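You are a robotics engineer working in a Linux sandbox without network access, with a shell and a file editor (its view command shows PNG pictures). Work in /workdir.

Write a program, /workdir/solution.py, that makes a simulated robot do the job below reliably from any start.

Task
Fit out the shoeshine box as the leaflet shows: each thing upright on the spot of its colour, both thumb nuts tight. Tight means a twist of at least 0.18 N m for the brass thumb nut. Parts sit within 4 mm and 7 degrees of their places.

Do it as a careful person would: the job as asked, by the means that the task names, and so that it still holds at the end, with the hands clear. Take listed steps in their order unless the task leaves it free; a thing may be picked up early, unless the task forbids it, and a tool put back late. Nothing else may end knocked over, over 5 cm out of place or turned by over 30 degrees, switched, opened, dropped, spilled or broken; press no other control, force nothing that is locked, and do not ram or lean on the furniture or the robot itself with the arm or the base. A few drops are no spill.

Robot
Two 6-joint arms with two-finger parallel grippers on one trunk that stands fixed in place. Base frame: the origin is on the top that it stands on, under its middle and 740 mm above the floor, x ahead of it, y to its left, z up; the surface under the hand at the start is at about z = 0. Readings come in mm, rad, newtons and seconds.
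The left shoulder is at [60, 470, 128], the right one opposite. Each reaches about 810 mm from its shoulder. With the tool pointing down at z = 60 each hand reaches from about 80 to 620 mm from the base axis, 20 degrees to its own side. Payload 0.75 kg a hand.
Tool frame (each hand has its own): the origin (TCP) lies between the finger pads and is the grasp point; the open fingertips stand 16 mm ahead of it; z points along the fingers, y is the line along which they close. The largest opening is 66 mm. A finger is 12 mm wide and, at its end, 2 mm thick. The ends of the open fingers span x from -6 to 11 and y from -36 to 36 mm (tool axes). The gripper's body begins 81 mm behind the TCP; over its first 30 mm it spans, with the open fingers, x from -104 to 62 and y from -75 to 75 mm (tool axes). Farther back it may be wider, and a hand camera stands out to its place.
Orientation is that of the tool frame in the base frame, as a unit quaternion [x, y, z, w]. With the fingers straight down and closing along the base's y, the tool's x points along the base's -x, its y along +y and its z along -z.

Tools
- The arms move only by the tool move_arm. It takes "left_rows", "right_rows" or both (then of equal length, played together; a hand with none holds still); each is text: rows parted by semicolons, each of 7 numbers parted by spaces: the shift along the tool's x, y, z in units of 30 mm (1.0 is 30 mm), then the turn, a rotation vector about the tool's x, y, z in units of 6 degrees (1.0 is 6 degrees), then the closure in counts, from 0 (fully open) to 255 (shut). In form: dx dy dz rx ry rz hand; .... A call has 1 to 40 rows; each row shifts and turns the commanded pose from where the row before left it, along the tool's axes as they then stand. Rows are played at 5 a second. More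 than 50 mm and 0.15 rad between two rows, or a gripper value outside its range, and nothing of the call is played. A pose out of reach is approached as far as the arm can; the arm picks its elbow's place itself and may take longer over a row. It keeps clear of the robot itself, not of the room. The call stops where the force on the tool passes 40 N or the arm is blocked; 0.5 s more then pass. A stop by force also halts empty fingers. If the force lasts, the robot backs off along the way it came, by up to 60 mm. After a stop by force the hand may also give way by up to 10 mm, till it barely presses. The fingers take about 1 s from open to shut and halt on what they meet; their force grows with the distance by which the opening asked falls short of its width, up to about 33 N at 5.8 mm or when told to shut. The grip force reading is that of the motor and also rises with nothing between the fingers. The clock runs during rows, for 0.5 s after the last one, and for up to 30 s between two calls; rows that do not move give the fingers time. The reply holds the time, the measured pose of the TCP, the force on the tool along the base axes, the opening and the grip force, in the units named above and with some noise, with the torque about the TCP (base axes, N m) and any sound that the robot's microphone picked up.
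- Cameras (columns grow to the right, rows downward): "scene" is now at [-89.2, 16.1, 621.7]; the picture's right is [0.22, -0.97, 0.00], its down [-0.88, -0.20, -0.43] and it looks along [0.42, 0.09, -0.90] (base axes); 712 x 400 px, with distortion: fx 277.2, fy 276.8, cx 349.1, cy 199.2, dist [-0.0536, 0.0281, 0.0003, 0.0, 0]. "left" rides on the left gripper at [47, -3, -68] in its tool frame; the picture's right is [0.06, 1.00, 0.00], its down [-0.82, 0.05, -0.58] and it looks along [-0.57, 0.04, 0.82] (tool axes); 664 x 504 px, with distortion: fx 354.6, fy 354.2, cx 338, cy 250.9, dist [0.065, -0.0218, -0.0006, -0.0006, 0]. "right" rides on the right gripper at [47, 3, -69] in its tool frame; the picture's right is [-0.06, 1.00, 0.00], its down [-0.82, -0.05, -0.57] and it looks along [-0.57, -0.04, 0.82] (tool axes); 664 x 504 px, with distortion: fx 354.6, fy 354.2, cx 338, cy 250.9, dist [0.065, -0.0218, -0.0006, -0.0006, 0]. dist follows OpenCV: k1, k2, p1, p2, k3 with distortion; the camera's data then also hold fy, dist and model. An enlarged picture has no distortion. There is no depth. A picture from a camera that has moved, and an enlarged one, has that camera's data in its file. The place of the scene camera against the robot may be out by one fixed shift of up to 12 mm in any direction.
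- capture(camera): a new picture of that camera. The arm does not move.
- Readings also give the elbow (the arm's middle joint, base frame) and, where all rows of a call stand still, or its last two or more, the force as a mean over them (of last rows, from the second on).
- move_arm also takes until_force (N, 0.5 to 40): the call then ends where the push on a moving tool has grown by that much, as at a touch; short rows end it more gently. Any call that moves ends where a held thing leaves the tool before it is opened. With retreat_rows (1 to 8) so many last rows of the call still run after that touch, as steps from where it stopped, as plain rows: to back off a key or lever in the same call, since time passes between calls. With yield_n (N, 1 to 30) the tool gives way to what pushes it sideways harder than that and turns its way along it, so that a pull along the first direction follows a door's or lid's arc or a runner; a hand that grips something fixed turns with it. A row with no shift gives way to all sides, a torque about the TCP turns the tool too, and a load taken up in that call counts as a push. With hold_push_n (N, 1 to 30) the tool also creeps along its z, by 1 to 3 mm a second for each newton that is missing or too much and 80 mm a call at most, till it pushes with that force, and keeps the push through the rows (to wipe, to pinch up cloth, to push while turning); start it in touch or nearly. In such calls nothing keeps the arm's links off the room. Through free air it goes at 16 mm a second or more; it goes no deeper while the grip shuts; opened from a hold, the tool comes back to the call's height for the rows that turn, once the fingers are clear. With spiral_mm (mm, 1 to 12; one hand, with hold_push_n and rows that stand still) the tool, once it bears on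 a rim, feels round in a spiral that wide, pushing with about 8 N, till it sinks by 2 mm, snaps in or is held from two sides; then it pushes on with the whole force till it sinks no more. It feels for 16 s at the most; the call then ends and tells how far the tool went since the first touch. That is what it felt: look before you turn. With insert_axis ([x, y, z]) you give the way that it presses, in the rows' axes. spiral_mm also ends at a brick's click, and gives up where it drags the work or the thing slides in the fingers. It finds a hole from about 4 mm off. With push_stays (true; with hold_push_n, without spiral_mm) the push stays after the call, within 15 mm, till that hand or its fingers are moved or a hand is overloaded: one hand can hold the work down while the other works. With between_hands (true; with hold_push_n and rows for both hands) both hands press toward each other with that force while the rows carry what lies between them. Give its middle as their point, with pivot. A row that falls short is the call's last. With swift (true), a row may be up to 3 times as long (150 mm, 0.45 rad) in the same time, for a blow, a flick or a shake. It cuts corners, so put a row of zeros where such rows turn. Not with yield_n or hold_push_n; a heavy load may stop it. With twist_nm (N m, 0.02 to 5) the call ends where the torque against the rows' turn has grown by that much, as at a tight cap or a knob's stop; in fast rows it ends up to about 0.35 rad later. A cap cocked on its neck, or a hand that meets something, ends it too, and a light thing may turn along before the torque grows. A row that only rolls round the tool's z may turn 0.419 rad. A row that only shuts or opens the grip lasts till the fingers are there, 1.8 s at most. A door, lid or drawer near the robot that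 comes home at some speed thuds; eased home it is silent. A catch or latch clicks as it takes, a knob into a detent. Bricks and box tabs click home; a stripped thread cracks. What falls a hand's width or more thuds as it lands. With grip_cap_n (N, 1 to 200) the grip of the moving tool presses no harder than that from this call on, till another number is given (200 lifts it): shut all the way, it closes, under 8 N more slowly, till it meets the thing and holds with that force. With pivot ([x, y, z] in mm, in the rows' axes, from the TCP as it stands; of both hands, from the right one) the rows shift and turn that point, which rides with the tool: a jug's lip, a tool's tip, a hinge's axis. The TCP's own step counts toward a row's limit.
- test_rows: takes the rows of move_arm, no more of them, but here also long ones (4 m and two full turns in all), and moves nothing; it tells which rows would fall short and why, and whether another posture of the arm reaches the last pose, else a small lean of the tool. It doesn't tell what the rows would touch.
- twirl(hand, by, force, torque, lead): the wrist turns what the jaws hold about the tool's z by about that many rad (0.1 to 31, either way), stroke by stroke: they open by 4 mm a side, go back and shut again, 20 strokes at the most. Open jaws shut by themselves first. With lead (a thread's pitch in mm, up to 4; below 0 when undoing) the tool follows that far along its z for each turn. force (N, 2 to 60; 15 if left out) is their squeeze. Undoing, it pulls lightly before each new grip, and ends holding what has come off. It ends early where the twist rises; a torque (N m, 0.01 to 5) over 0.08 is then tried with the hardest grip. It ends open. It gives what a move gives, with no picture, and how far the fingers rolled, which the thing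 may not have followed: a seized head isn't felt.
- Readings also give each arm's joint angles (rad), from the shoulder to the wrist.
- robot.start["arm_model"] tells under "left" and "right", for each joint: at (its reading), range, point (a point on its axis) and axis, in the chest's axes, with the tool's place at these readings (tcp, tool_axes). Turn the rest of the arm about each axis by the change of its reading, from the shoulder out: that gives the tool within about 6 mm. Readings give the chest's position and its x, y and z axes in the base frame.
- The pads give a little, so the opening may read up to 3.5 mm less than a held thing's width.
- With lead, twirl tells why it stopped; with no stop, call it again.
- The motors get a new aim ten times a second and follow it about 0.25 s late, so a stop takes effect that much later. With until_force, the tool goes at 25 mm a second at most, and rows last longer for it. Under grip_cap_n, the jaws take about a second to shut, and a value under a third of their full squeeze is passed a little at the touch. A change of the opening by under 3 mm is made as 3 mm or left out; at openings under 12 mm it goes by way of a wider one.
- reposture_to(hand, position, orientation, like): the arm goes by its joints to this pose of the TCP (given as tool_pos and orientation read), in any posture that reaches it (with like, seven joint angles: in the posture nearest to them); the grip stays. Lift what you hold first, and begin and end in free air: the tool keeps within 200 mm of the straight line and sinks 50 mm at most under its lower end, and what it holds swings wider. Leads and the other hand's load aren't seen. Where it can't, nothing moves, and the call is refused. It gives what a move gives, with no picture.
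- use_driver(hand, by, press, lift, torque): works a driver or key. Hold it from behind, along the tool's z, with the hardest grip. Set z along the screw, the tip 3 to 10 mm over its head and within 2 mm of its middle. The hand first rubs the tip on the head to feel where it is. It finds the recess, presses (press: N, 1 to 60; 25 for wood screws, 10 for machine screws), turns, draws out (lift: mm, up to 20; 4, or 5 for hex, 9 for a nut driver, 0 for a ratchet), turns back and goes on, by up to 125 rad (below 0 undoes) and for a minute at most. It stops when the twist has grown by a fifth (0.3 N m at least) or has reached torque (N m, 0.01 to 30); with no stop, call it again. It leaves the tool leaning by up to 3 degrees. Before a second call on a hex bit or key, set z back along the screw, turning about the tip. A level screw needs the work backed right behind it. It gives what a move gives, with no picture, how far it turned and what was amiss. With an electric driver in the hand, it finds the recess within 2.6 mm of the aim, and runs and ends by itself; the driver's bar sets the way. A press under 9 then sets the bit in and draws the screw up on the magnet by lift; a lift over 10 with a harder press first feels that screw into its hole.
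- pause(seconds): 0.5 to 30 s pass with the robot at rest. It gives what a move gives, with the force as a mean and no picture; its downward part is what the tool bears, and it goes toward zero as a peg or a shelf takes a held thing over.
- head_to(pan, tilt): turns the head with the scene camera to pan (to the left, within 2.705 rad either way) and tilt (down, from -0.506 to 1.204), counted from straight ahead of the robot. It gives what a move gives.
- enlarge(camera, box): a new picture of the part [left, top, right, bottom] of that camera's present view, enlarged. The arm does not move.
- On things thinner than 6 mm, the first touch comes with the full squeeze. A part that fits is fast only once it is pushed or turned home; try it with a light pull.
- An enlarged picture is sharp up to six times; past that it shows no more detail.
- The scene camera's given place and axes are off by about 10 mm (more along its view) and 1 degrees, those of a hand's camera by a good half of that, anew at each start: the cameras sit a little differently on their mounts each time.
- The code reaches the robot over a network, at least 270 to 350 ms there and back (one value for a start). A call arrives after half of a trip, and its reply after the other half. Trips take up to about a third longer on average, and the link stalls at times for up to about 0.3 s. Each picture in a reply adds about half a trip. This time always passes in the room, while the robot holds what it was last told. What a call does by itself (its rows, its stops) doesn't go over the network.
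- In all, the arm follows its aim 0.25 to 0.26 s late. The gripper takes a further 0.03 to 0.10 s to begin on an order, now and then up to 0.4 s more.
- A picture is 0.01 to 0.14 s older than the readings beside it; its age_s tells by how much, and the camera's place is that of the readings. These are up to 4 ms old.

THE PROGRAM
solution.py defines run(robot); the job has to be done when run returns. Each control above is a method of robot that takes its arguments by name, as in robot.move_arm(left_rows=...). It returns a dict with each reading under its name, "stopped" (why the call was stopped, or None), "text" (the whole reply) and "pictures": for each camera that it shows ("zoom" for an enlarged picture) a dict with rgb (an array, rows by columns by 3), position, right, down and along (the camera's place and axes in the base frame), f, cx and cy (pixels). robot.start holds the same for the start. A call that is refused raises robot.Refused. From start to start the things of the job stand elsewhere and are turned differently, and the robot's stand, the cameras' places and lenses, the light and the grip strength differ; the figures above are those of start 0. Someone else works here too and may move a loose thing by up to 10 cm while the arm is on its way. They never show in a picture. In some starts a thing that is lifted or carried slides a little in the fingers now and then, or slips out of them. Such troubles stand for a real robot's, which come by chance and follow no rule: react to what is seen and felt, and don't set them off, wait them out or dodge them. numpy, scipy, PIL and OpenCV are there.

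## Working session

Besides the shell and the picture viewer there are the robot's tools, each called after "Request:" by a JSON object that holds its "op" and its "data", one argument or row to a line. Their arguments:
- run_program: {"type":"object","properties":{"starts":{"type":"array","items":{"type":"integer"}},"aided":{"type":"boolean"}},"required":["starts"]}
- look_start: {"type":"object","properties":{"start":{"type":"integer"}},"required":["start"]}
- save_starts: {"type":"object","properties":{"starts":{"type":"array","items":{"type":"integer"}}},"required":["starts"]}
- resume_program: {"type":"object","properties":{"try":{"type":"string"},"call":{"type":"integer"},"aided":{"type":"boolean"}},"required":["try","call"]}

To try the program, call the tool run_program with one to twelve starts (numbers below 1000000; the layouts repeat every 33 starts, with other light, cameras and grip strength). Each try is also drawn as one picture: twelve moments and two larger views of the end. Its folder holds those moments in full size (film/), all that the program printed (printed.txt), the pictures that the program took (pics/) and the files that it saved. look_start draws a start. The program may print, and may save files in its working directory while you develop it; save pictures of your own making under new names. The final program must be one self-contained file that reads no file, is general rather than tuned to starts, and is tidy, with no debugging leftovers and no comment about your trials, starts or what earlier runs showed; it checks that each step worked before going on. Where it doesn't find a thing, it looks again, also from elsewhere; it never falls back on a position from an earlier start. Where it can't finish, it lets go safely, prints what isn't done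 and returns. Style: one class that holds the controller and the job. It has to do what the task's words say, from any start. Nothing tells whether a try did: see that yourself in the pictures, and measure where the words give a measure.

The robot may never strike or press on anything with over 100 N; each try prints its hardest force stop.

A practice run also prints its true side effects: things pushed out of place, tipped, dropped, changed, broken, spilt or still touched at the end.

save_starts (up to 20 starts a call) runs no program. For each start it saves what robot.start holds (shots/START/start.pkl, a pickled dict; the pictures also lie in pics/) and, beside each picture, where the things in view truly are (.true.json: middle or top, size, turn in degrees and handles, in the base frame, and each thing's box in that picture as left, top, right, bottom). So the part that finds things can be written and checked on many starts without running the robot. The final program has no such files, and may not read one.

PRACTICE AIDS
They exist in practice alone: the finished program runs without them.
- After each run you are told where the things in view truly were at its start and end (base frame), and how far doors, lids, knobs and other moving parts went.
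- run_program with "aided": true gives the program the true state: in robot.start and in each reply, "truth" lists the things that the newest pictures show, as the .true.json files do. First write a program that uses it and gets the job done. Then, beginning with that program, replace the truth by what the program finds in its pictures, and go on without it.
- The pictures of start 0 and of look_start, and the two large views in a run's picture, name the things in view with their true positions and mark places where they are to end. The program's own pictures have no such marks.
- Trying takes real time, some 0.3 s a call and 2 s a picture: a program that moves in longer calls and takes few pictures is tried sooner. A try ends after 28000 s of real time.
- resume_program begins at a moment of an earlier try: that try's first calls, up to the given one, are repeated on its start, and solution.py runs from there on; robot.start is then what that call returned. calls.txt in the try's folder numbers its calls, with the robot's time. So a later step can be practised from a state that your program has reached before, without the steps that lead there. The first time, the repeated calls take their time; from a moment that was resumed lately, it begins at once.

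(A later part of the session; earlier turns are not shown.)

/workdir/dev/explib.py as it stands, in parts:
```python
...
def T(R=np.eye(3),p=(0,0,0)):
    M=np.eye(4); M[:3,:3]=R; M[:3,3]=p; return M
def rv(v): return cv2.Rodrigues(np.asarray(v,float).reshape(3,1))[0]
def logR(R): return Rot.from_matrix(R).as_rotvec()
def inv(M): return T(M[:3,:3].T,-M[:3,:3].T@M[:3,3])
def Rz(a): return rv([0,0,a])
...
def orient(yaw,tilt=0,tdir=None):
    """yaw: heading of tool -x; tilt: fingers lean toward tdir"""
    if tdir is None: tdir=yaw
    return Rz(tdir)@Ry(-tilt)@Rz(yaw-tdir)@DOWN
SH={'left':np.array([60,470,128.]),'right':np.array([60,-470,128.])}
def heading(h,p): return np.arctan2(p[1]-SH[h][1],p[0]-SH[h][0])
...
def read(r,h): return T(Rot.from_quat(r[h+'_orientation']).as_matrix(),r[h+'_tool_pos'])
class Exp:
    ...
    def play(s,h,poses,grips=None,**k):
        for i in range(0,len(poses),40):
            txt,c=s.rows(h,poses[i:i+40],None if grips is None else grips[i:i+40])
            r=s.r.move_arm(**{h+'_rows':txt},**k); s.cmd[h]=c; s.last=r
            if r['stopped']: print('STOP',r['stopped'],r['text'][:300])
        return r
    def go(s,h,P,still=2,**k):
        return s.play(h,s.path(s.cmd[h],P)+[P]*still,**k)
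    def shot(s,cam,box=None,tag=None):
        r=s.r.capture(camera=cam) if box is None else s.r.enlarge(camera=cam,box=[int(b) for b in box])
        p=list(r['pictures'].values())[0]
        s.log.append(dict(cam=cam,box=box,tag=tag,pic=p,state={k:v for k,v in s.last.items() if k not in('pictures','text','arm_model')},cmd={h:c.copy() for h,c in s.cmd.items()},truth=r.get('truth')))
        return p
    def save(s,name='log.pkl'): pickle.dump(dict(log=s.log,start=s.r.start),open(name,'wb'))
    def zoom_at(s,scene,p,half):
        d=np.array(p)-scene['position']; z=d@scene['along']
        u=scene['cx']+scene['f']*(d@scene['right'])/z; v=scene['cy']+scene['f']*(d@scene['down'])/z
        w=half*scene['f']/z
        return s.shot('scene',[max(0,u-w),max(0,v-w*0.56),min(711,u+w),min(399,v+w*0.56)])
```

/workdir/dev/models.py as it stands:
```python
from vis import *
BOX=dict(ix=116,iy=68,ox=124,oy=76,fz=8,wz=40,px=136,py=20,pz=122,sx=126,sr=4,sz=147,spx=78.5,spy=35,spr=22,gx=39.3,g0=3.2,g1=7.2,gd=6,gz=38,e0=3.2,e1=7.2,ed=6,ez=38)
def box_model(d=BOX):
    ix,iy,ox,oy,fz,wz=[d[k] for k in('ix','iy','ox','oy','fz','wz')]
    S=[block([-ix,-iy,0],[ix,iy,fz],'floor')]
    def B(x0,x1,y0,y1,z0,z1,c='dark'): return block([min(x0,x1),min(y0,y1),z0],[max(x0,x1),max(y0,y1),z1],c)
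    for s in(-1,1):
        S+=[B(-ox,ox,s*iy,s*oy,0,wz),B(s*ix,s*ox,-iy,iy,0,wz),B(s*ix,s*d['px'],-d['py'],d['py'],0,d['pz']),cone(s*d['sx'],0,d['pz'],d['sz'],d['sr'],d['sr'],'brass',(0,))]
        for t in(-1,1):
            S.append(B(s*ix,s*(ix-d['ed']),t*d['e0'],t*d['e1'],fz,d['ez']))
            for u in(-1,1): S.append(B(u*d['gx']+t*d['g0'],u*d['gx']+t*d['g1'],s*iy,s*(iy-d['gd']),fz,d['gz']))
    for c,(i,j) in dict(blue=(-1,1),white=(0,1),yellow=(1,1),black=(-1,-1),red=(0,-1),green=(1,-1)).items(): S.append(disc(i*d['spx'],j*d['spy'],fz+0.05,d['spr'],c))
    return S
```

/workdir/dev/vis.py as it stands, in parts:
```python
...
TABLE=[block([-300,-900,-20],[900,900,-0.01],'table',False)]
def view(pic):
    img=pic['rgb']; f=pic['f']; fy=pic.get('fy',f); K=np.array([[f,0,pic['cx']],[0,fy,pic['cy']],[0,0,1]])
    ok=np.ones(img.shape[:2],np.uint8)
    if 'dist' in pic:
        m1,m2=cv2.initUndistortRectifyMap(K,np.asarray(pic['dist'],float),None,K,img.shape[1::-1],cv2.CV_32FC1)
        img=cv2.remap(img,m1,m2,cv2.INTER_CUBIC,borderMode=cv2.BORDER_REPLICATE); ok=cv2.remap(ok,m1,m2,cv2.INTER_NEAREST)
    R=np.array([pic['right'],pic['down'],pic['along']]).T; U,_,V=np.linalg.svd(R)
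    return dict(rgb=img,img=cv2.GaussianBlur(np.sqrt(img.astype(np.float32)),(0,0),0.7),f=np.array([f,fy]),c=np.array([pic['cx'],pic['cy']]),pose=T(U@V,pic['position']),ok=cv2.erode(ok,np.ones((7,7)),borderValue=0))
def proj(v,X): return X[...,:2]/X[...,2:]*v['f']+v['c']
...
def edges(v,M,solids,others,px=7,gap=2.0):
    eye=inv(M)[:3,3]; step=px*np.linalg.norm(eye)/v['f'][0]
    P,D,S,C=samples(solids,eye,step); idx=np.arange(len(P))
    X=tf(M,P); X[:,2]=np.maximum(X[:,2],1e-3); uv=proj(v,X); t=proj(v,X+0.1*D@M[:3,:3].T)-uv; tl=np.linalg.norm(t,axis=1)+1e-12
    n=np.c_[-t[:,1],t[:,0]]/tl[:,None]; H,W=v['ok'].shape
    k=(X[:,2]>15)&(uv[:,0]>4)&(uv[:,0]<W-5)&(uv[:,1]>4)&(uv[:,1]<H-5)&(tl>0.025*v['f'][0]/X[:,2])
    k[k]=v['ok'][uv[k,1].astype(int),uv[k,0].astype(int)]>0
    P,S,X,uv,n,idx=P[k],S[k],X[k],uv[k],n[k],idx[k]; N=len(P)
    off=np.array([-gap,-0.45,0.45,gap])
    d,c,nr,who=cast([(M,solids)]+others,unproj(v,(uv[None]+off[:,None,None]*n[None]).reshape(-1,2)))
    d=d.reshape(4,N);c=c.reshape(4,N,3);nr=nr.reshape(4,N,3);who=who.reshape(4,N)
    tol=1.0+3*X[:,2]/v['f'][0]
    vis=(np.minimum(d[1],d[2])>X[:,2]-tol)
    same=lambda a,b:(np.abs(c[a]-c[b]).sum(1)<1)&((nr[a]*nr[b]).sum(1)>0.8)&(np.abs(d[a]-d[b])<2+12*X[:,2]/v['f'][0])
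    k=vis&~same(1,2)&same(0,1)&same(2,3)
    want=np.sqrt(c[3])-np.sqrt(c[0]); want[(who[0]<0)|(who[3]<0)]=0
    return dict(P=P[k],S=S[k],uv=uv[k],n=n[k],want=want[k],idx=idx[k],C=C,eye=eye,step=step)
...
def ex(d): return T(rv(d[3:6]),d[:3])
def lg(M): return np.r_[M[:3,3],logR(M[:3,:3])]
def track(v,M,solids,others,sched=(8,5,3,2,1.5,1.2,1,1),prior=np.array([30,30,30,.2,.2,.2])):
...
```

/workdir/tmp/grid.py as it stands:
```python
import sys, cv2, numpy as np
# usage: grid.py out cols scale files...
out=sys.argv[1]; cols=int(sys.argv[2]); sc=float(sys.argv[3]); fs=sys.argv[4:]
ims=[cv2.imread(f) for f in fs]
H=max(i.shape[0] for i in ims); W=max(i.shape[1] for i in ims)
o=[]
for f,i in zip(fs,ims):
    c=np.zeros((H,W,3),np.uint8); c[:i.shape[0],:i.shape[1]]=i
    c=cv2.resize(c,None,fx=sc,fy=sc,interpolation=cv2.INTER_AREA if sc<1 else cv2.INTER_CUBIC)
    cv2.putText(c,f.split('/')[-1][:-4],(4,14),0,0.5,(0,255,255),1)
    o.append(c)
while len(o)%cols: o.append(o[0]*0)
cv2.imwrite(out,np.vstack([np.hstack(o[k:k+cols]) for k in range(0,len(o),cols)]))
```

View /workdir/tmp/a.png

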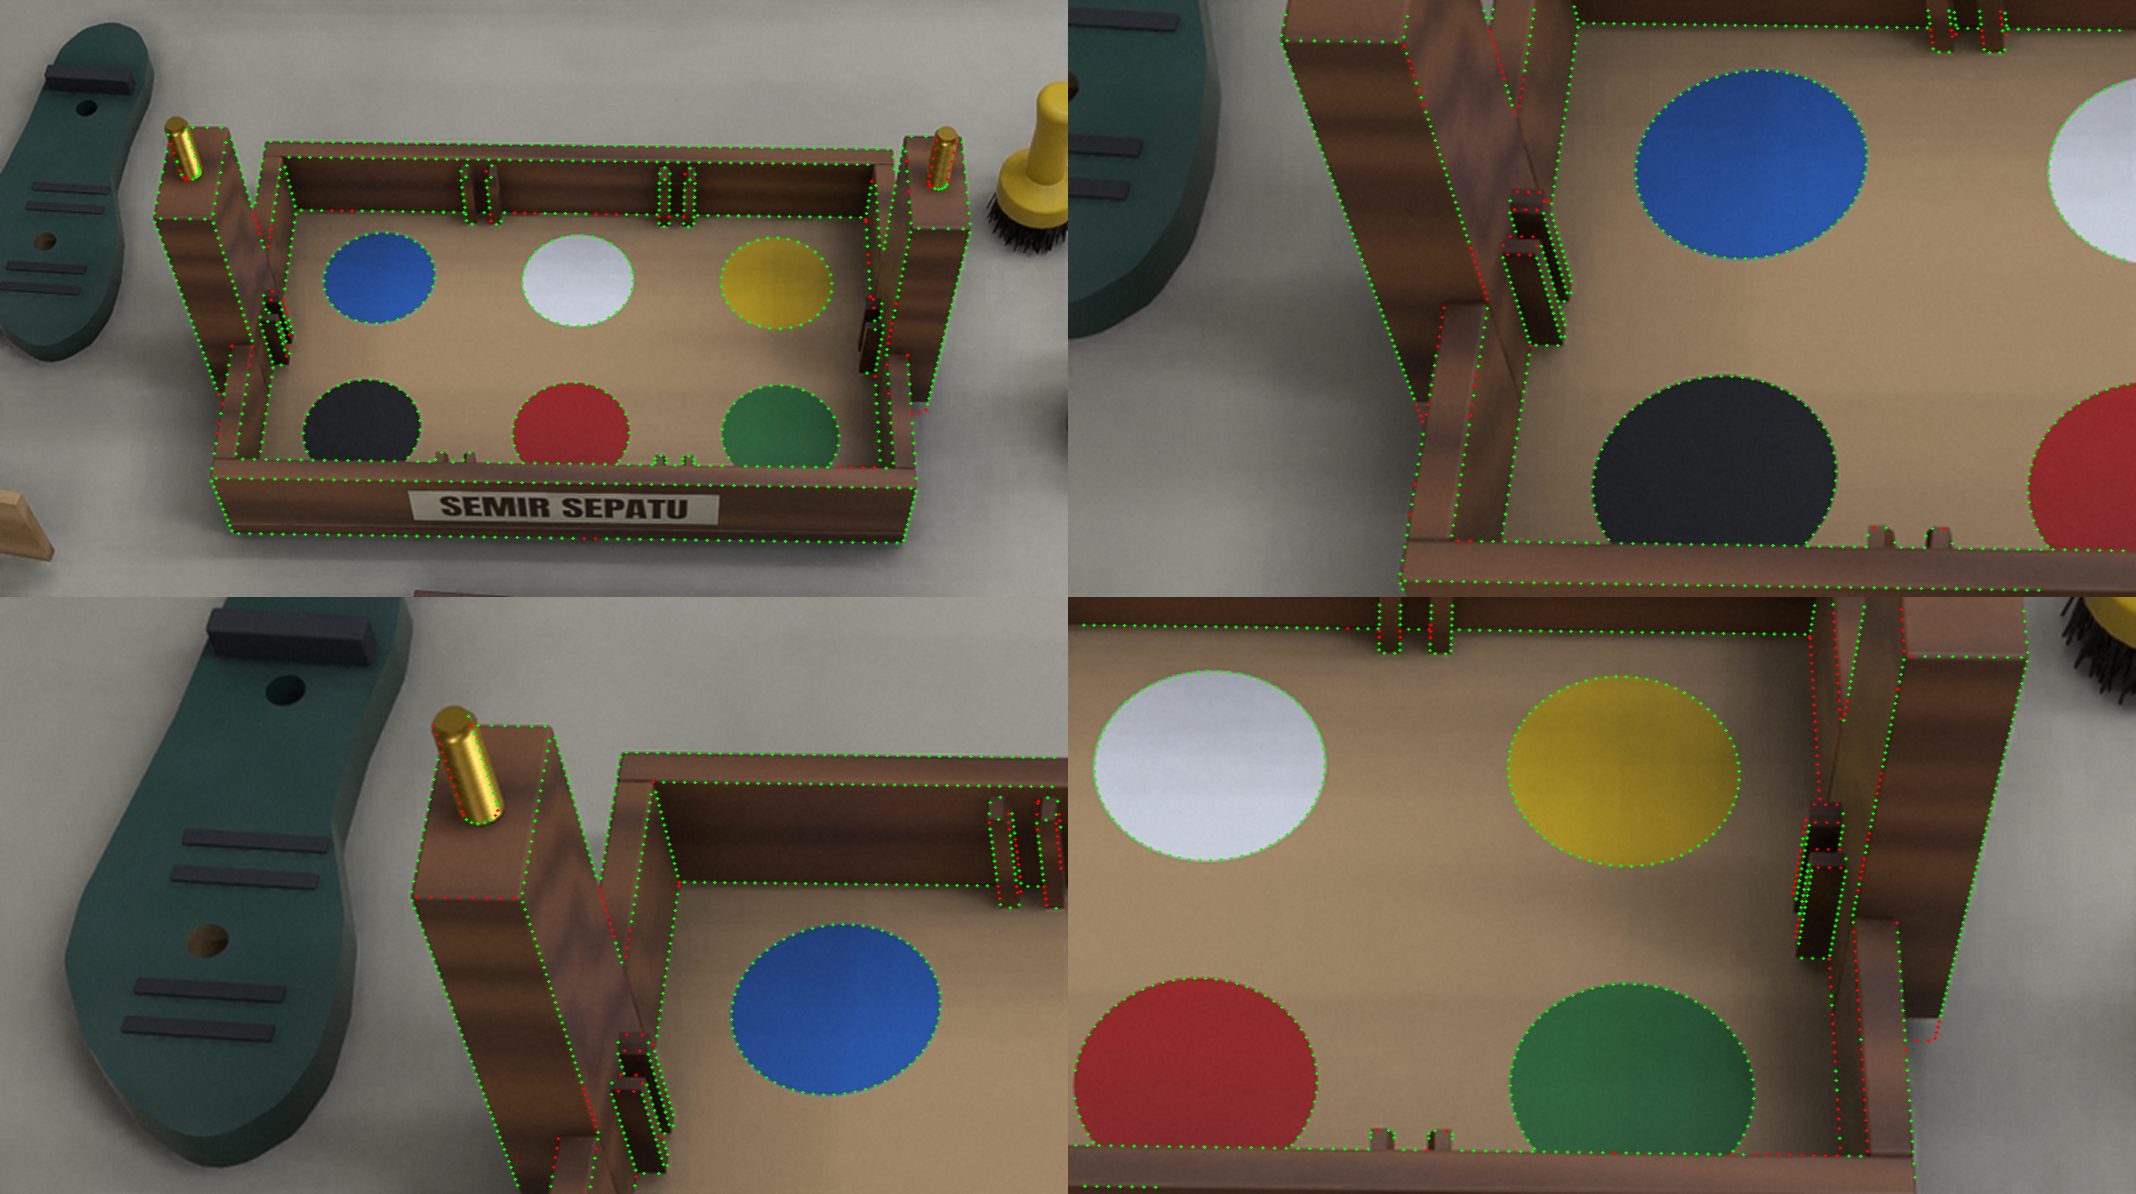

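```bash
cd /workdir/dev; python3 - <<'E'
import re
s=open('models.py').read()
s=re.sub(r"BOX=dict\(.*\)\n","BOX=dict(ix=116,iy=68,ox=124,oy=76,fz=8,wz=42,px=135.8,py=19.7,pz=118,sx=126,sr=4,sz=146,spx=79,spy=35,spr=22,gx=39,g0=2.9,g1=6.9,gd=6,gz=38,e0=2.9,e1=6.9,ed=6,ez=38)\n",s,1)
s=s.replace("-d['py'],d['py'],0,d['pz'])","-d['py'],d['py'],8,d['pz'])")
open('models.py','w').write(s)
s=open('vis.py').read()
s=s.replace("np.sqrt(img.astype(np.float32))","img.astype(np.float32)/20")
s=s.replace("want=np.sqrt(c[3])-np.sqrt(c[0])","want=(c[3]-c[0])/20")
s=s.replace("0.35**2","0.25**2")
open('vis.py','w').write(s)
E
cat > kin.py <<'E'
from explib import *
class Kin:
    def __init__(s,m,chest):
        k=[0,1,3,4,5,6]; s.at=np.array(m['at'])[k]; s.pt=np.array(m['point'])[k]+chest; ax=np.array(m['axis'])[k]; s.ax=ax/np.linalg.norm(ax,axis=1,keepdims=True)
        U,_,V=np.linalg.svd(np.array(m['tool_axes']).T); s.home=T(U@V,np.array(m['tcp'])+chest); s.range=np.array(m['range'])[k]
    def fk(s,q,full=False):
        M=np.eye(4); A=[];P=[]
        for a,p,d in zip(s.ax,s.pt,q-s.at):
            A.append(M[:3,:3]@a); P.append(M[:3,:3]@p+M[:3,3]); R=rv(a*d); M=M@T(R,p-R@p)
        M=M@s.home
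        return (M,np.array(A),np.array(P)) if full else M
    def ik(s,G,q):
        q=q.copy()
        for _ in range(6):
            M,A,P=s.fk(q,True); J=np.r_[np.cross(A,M[:3,3]-P).T,A.T]
            q+=np.linalg.solve(J,np.r_[G[:3,3]-M[:3,3],logR(G[:3,:3]@M[:3,:3].T)])
        return q
E
cat > fit3.py <<'E'
import pickle,sys
from models import *
from kin import *
from scipy.optimize import least_squares
L=pickle.load(open('../runs/006_start21/log.pkl','rb')); F=pickle.load(open('fit2.pkl','rb'))
S=box_model(); D=[]
W=T(Rz(np.radians(-90)),[323,42,0])
for f in F:
    l=L['log'][f['i']]; v=view(l['pic']); M,e=track(v,f['M'],S,lambda M:[(M,TABLE)],sched=(2,1.5,1,1,1))
    D.append(dict(cam=l['cam'],M=M,H=e['H'],pose=v['pose'],state=l['state'],cmd=l['cmd']))
    if l['cam']=='scene': C=W@inv(M); print(C[:3,3]-v['pose'][:3,3],np.degrees(logR(C[:3,:3]@v['pose'][:3,:3].T)))
pickle.dump((D,L['start']['arm_model'],W),open('fit3.pkl','wb'))
E
python3 fit3.py
cat > fit4.py <<'E'
import pickle,sys
from models import *
from kin import *
from scipy.optimize import least_squares
D,am,W=pickle.load(open(sys.argv[1] if len(sys.argv)>1 else 'fit3.pkl','rb'))
for h in('left','right'):
    K=Kin(am[h],np.array([0,0,128.])); d=[x for x in D if x['cam']==h]
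    mounts=np.array([lg(inv(read(x['state'],h))@x['pose']) for x in d]); mount=ex(np.median(mounts,0)); print(h,'mount',np.median(mounts,0),mounts.std(0))
    Q=[];G=[];FR=[]
    for x in d:
        q0=np.array(x['state'][h+'_joint angles'])[[0,1,3,4,5,6]]; q=K.ik(x['pose']@inv(mount),q0); Q.append(q)
        M,A,P=K.fk(q,True); g=np.array([0,0,-1.])
        mom=lambda c,j0:np.array([A[j]@np.cross(c-P[j],g)/300 if j<=j0 else 0 for j in range(6)])
        G.append([mom(P[2],1),mom(P[4],2),mom(M[:3,3],5),mom(M[:3,3]+100*M[:3,0],5)-mom(M[:3,3],5)])
        FR.append(K.ik(x['cmd'][h],q)-q)
    Q=np.array(Q);G=np.array(G);FR=np.array(FR)
    print('q-read',np.std(Q-np.array([np.array(x['state'][h+'_joint angles'])[[0,1,3,4,5,6]] for x in d]),0)*1000)
    if len(sys.argv)<3: print('cmd-q mrad\n',(FR*1000)[:20])
    def feats(name,i):
        B=[np.eye(6)]
        if 'g' in name:
            for j,k in[(1,0),(1,1),(1,2),(2,1),(2,2),(3,2),(4,2)]: e=np.zeros((1,6)); e[0,j]=G[i,k,j]; B.append(e)
        if 'f' in name: B.append(np.diag(FR[i]*100))
        if 's' in name: B.append(np.diag(np.sign(FR[i])))
        if 'q' in name: B.append(np.diag(Q[i]-Q.mean(0)))
        return np.vstack(B)
    for name in ['o','og','ogf','ogs','ogq','ogb','ogbfq']:
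        Bs=[feats(name,i) for i in range(len(d))]; n=len(Bs[0])
        def errs(p):
            Wb=ex(p[-6:]*[1,1,1,.01,.01,.01]*([1]*6 if 'b' in name else [1,1,0,0,0,1]))@W
            return np.array([lg(inv(x['M'])@inv(K.fk(q+p[:n]@B*0.01)@ex(p[n:n+6]*[1,1,1,.01,.01,.01])@mount)@Wb) for x,q,B in zip(d,Q,Bs)])
        def res(p): return np.r_[(errs(p)*[1,1,1,200,200,200]).ravel()/0.3,p[:-12]/5,p[-12:-6]/[3,3,3,.5,.5,.5],p[-6:]/[.3,.3,1,.3,.3,.5]]
        r=least_squares(res,np.zeros(n+12),loss='soft_l1'); E=errs(r.x)
        print(name,'rms mm',E[:,:3].std(0),'deg',np.degrees(E[:,3:].std(0))); print('   ',r.x[:6],r.x[6:n],r.x[n:n+6],r.x[-6:])
E
python3 fit4.py
```

```text
[  8.07   6.65 -19.21] [-0.02 -0.08  0.92]
[  8.04   6.94 -18.65] [-0.05 -0.07  0.93]
[  6.26   6.49 -20.47] [ 0.05 -0.24  0.83]
[  7.66   6.82 -19.  ] [-0.02 -0.11  0.92]
[  7.97   5.99 -20.88] [-0.   -0.17  0.99]
left mount [ 46.88  -3.01 -68.24  -0.49  -0.46   1.46] [0.24 0.25 0.13 0.   0.   0.  ]
q-read [0.74 0.7  1.17 0.65 0.78 0.84]
cmd-q mrad
 [[  5.97   9.7  -10.17  -1.78   0.97   4.76]
 [  0.79   8.27  -6.42   4.86  -0.53   1.79]
 [  2.91  -8.32   0.68   3.24  -2.03   2.34]
 [  0.65  -6.4  -13.35   3.35  -0.     0.66]
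 [  2.99  14.   -15.89  -8.3    6.97   0.1 ]
 [  6.56  -7.26  -2.2    1.1   -1.22  -2.31]
 [  6.13   7.67  -5.28  -4.81  -0.04   7.53]
 [-15.25   2.2   -4.36  18.27   6.6  -23.87]
 [  3.63  12.74 -21.11  -8.56   9.48   3.81]
 [  4.5    9.86  -2.86  -6.16  10.07   4.56]
 [  2.35   1.49   2.02   1.12  -3.48   0.79]
 [ -2.07  -8.44  -2.92   3.36   1.12  -5.29]
 [ -0.22  -7.79   1.61   4.02   4.69  -0.66]
 [ -5.49   9.35  -5.69  -2.59   0.38  -7.98]
 [ -0.25  -3.34  -0.97  -1.67  -5.31   1.56]
 [  6.08   7.85  -3.26   2.35   6.72   6.9 ]
 [  0.47  10.03   6.34  -7.94  -7.1    1.89]
 [  0.31  12.88  -1.51   5.13   1.73   0.4 ]
 [  0.45   4.18  -5.89  -2.49   5.41   4.83]
 [ -4.69  -5.79   5.11   6.73  -3.75  -5.23]]
o rms mm [0.49 0.6  0.43] deg [0.11 0.09 0.08]
    [ 1.54  0.57  0.73 -4.43 -0.8   2.09] [] [-2.13 -1.57  6.3  -0.96  0.23 -0.02] [ 0.07  3.22  0.    0.    0.   -0.7 ]
og rms mm [0.48 0.52 0.46] deg [0.1  0.08 0.08]
    [ 1.9   3.13 -3.68 -4.52  0.18  2.24] [ 0.7   1.67 -2.92 -1.62  4.03  0.12 -2.06] [-2.37 -1.56  7.87 -0.91  0.14 -0.02] [ 0.07  0.83  0.    0.    0.   -0.9 ]
ogf rms mm [0.43 0.49 0.43] deg [0.11 0.08 0.08]
    [ 1.96  3.41 -3.83 -4.52  0.21  2.25] [ 0.81  1.8  -3.16 -2.26  4.59  0.2  -2.56  0.   -0.03  0.02 -0.12  0.08 -0.02] [-2.43 -1.56  7.82 -0.9   0.19 -0.02] [ 0.07  0.41  0.    0.    0.   -0.95]
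ogs rms mm [0.43 0.5  0.4 ] deg [0.11 0.08 0.08]
    [ 1.96  3.14 -3.74 -4.52  0.26  2.25] [ 0.58  2.11 -3.22 -2.37  4.59  0.19 -2.45  0.01 -0.03 -0.01 -0.03  0.06  0.01] [-2.37 -1.53  7.93 -0.92  0.15 -0.02] [ 0.07  0.57 -0.    0.    0.   -0.94]
ogq rms mm [0.33 0.52 0.43] deg [0.1  0.09 0.07]
    [ 1.99  3.26 -2.3  -4.54  0.14  2.2 ] [-0.64  1.9  -2.83 -3.54  4.29  0.08 -2.89 -0.61  1.    0.16 -0.17 -0.01 -0.2 ] [-2.15 -1.47  7.22 -0.88  0.16 -0.02] [ 0.06  0.25  0.    0.    0.   -1.04]
ogb rms mm [0.17 0.19 0.23] deg [0.08 0.05 0.05]
    [ 1.2   1.07 -0.62 -4.01 -0.07  2.62] [-0.87  1.26 -0.52 -0.83  0.9   0.17 -0.51] [-2.51 -1.71  5.53 -0.65  0.37 -0.02] [0.01 0.12 2.94 0.18 1.21 0.09]
ogbfq rms mm [0.15 0.19 0.21] deg [0.08 0.05 0.04]
    [ 1.2   0.93 -0.56 -3.98 -0.03  2.58] [ 0.42  1.25 -0.51 -0.92  0.86 -1.79 -0.63  0.02  0.01 -0.    0.04 -0.01 -0.   -0.14 -1.35 -0.05 -1.24 -0.06 -0.08] [-2.44 -1.67  5.23 -0.65  0.35 -0.02] [0.01 0.11 3.33 0.15 1.19 0.06]
right mount [ 46.92   2.66 -67.95  -0.47  -0.5    1.57] [0.18 0.19 0.11 0.   0.   0.  ]
q-read [0.74 1.08 1.44 0.72 1.   1.03]
cmd-q mrad
 [[ -0.17 -11.97  27.55   1.1  -15.34  -7.92]
 [ -2.64 -16.98   5.94   4.46  -2.6    1.27]
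 [ -5.02 -13.13   7.88   0.43  -7.18  -1.9 ]
 [ -0.54   7.48  -7.71   7.61   1.69  -0.87]
 [ -7.48  -4.69  -1.7    9.15  -0.53 -10.35]
 [ -5.57  -1.41   4.91   7.75  -7.87  -3.14]
 [ -4.62 -17.12   4.17  10.21  -4.24 -11.16]
 [ -0.17  -5.41 -16.9    3.07   9.23  -6.24]
 [ -0.67  10.41 -14.49   3.9   -4.86  -9.22]
 [ -2.96   4.41  -6.73   8.2   -4.5   -1.21]
 [-13.28   6.91  -8.86  11.95  10.14 -17.81]
 [ -2.87  10.74 -17.75  -0.9    7.76  -4.54]
 [ -9.19  -1.64  -2.61   9.33   0.83  -2.94]
 [ -3.07   9.01 -12.1    4.18   5.84   2.43]
 [ -5.35 -16.09   1.53   7.28  -4.94  -1.51]
 [ -4.42   4.73  -6.91   8.58  -1.67  -7.65]
 [ -5.06 -18.19   9.56   9.68  -7.13  -7.  ]
 [  2.39  15.74 -25.45  -1.06   8.95  -0.73]
 [  1.21  -6.5    2.18  -0.5   -6.91   6.65]
 [-10.3    9.43 -10.77  13.63   0.96 -10.31]]
o rms mm [0.35 0.26 0.41] deg [0.07 0.09 0.06]
    [ 1.73  0.69  0.42 -4.92 -1.   -0.79] [] [-1.29 -1.95  4.56 -0.77 -0.63 -0.01] [ 0.07 -2.7   0.    0.    0.    0.48]
og rms mm [0.32 0.24 0.42] deg [0.07 0.09 0.05]
    [ 1.76 -0.28  0.34 -4.93 -0.7  -0.74] [-0.95  2.03 -0.96 -2.18  1.77  0.21 -0.67] [-1.36 -1.96  5.22 -0.76 -0.61 -0.01] [ 0.07 -2.48  0.    0.    0.    0.45]
ogf rms mm [0.31 0.25 0.41] deg [0.07 0.09 0.05]
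    [ 1.78 -0.13  0.16 -4.91 -0.72 -0.76] [-0.93  2.03 -1.03 -2.09  1.81  0.15 -0.66 -0.01 -0.01 -0.01 -0.04 -0.03 -0.03] [-1.38 -1.99  5.19 -0.77 -0.6  -0.01] [ 0.07 -2.37 -0.    0.    0.    0.47]
ogs rms mm [0.31 0.25 0.4 ] deg [0.07 0.09 0.05]
    [ 1.81  0.21 -0.13 -4.88 -0.66 -0.76] [-0.7   1.87 -1.12 -2.15  2.03  0.21 -0.89  0.02  0.   -0.01 -0.05 -0.01  0.01] [-1.39 -1.95  5.19 -0.77 -0.59 -0.01] [ 0.07 -2.2   0.    0.    0.    0.5 ]
ogq rms mm [0.29 0.25 0.41] deg [0.08 0.09 0.05]
    [ 1.8   0.07  0.1  -4.9  -0.82 -0.73] [-0.11  1.9  -1.08 -2.26  1.96  3.35 -0.92 -0.24 -0.68  0.01  1.98  0.08  0.03] [-1.36 -1.92  4.62 -0.75 -0.58 -0.01] [ 0.07 -1.93  0.    0.    0.    0.48]
ogb rms mm [0.18 0.17 0.19] deg [0.05 0.04 0.04]
    [ 1.41  0.58 -0.44 -4.59 -0.52 -0.54] [-0.35  1.43 -1.02 -1.58  1.8   0.27 -0.85] [-1.45 -2.25  4.38 -1.   -0.54 -0.01] [ 0.04 -1.63  2.46  0.13  0.71 -0.02]
ogbfq rms mm [0.17 0.17 0.18] deg [0.05 0.04 0.03]
    [ 1.46  0.98 -0.59 -4.6  -0.68 -0.53] [-0.24  1.56 -1.29 -1.93  2.25  1.53 -0.88  0.03 -0.02 -0.03  0.03 -0.03 -0.03 -0.1   0.03  0.07  0.72  0.15  0.04] [-1.47 -2.29  4.84 -1.02 -0.52 -0.01] [ 0.04 -1.27  1.13  0.05  0.77 -0.  ]<stdin>:3: DeprecationWarning: 'count' is passed as positional argument
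```

```bash
cd /workdir/dev; cat > e2.py <<'E'
def run(robot):
    e=Exp(robot); tr={t['name']:t for t in robot.start['truth']}
    b=np.array(tr['shoeshine box']['centre'],float); b[2]=20
    park={'left':T(orient(-0.3),[300,420,260]),'right':T(orient(0.3),[300,-420,260])}
    for h in SH: e.go(h,park[h])
    robot.head_to(pan=0,tilt=1.0)
    sc=e.shot('scene',tag='full')
    e.zoom_at(sc,b+[0,0,30],200)
    h='left'
    for g,tilts,n in ((0,(0,0.9),8),(255,(0.9,),8)):
        e.grip[h]=g
        for tilt in tilts:
            for roll in np.linspace(-2.7,2.7,n+2):
                p=np.array([260,40,230.]); hd=heading(h,p)
                P=T(orient(hd,tilt)@Rz(roll),p)
                if roll==-2.7:
                    e.go(h,T(orient(hd,tilt),p),still=0)
                e.go(h,P,still=5)
                e.zoom_at(sc,p-60*P[:3,2],230); e.log[-1]['tag']='grip'
            e.go(h,T(orient(hd,tilt),p),still=0)
    e.grip[h]=0
    e.go(h,park[h])
    for h,s in(('left',1),('right',-1)):
        e.go(h,T(orient(0.0*s),[450,s*450,150 if h=='right' else 120]))
        for g in (0,60,120,170,215,235,255):
            e.grip[h]=g; r=e.play(h,[e.cmd[h]]*6); print(g,r[h+'_opening'],r[h+'_grip_force']); e.shot(h,tag='finger')
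        e.shot(h,box=[260,130,420,250],tag='fz')
    e.save()
E
cat explib.py e2.py > ../solution.py
```

```text
(no output)
```

Request:
{"op": "run_program", "data": {
  "starts": [21],
  "aided": true
}}

```text
start 21: the program ran to its end; ended at 185 s after 104 calls; force stops 0; side effects: none; picture: runs/007_start21/film.png
truly, at the start (base frame, mm): shoeshine box middle [323.0, 42.0, 74.0], turned -90.0 degrees; long divider middle [252.0, 341.0, 34.0], turned -100.0 degrees; short divider middle [183.0, 352.0, 34.0], turned -100.0 degrees; short divider middle [217.0, 346.0, 34.0], turned -100.0 degrees; blue cleaner bottle middle [481.0, -284.0, 48.0], turned 153.0 degrees; white whitener bottle middle [364.0, -334.0, 48.0], turned 134.0 degrees; yellow dauber brush middle [398.0, -144.0, 39.0], turned -45.0 degrees; black cream jar middle [215.0, -356.0, 28.0], turned 101.0 degrees; red cream jar middle [114.0, -96.0, 28.0], turned -167.0 degrees; green cream jar middle [299.0, -171.0, 28.0], turned -65.0 degrees; bridge bar middle [197.0, -44.0, 12.0], turned -93.0 degrees; green footrest middle [408.0, 255.0, 11.0], turned 177.0 degrees; brass thumb nut middle [194.0, -294.0, 8.0], turned 5.0 degrees; brass thumb nut middle [487.0, -350.0, 8.0], turned 132.0 degrees; leaflet middle [626.0, 36.0, 133.0], turned -88.0 degrees; wooden divider holder middle [217.0, 346.0, 13.0], turned -100.0 degrees
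truly, at the end (base frame, mm): shoeshine box middle [323.0, 42.0, 74.0], turned -90.0 degrees; long divider middle [252.0, 341.0, 34.0], turned -100.0 degrees; short divider middle [183.0, 352.0, 34.0], turned -100.0 degrees; short divider middle [217.0, 346.0, 34.0], turned -100.0 degrees; blue cleaner bottle middle [481.0, -284.0, 48.0], turned 153.0 degrees; white whitener bottle middle [364.0, -334.0, 48.0], turned 134.0 degrees; yellow dauber brush middle [398.0, -144.0, 39.0], turned -45.0 degrees; black cream jar middle [215.0, -356.0, 28.0], turned 101.0 degrees; red cream jar middle [114.0, -96.0, 28.0], turned -167.0 degrees; green cream jar middle [299.0, -171.0, 28.0], turned -65.0 degrees; bridge bar middle [197.0, -44.0, 12.0], turned -93.0 degrees; green footrest middle [408.0, 255.0, 11.0], turned 177.0 degrees; brass thumb nut middle [194.0, -294.0, 8.0], turned 5.0 degrees; brass thumb nut middle [487.0, -350.0, 8.0], turned 132.0 degrees; wooden divider holder middle [217.0, 346.0, 13.0], turned -100.0 degrees; leaflet middle [626.0, 36.0, 133.0], turned -88.0 degrees
0 65.9 0.0
60 49.9 0.1
120 34.9 0.1
170 22.1 0.1
215 9.9 0.0
235 5.8 0.0
255 0.0 25.9
0 65.9 0.0
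60 49.9 0.0
120 34.9 0.0
170 22.1 0.1
215 9.9 0.1
235 5.4 0.0
255 0.0 24.0
```

```bash
cd /workdir/runs/007_start21/pics; python3 ../../../tmp/grid.py ../../../tmp/a.png 4 0.75 $(ls *_zoom.png | sed -n 2,21p); python3 ../../../tmp/grid.py ../../../tmp/b.png 3 1 $(ls *_left.png | sed -n 2,8p) $(ls *_zoom.png | tail -2)
```

```text
(no output)
```

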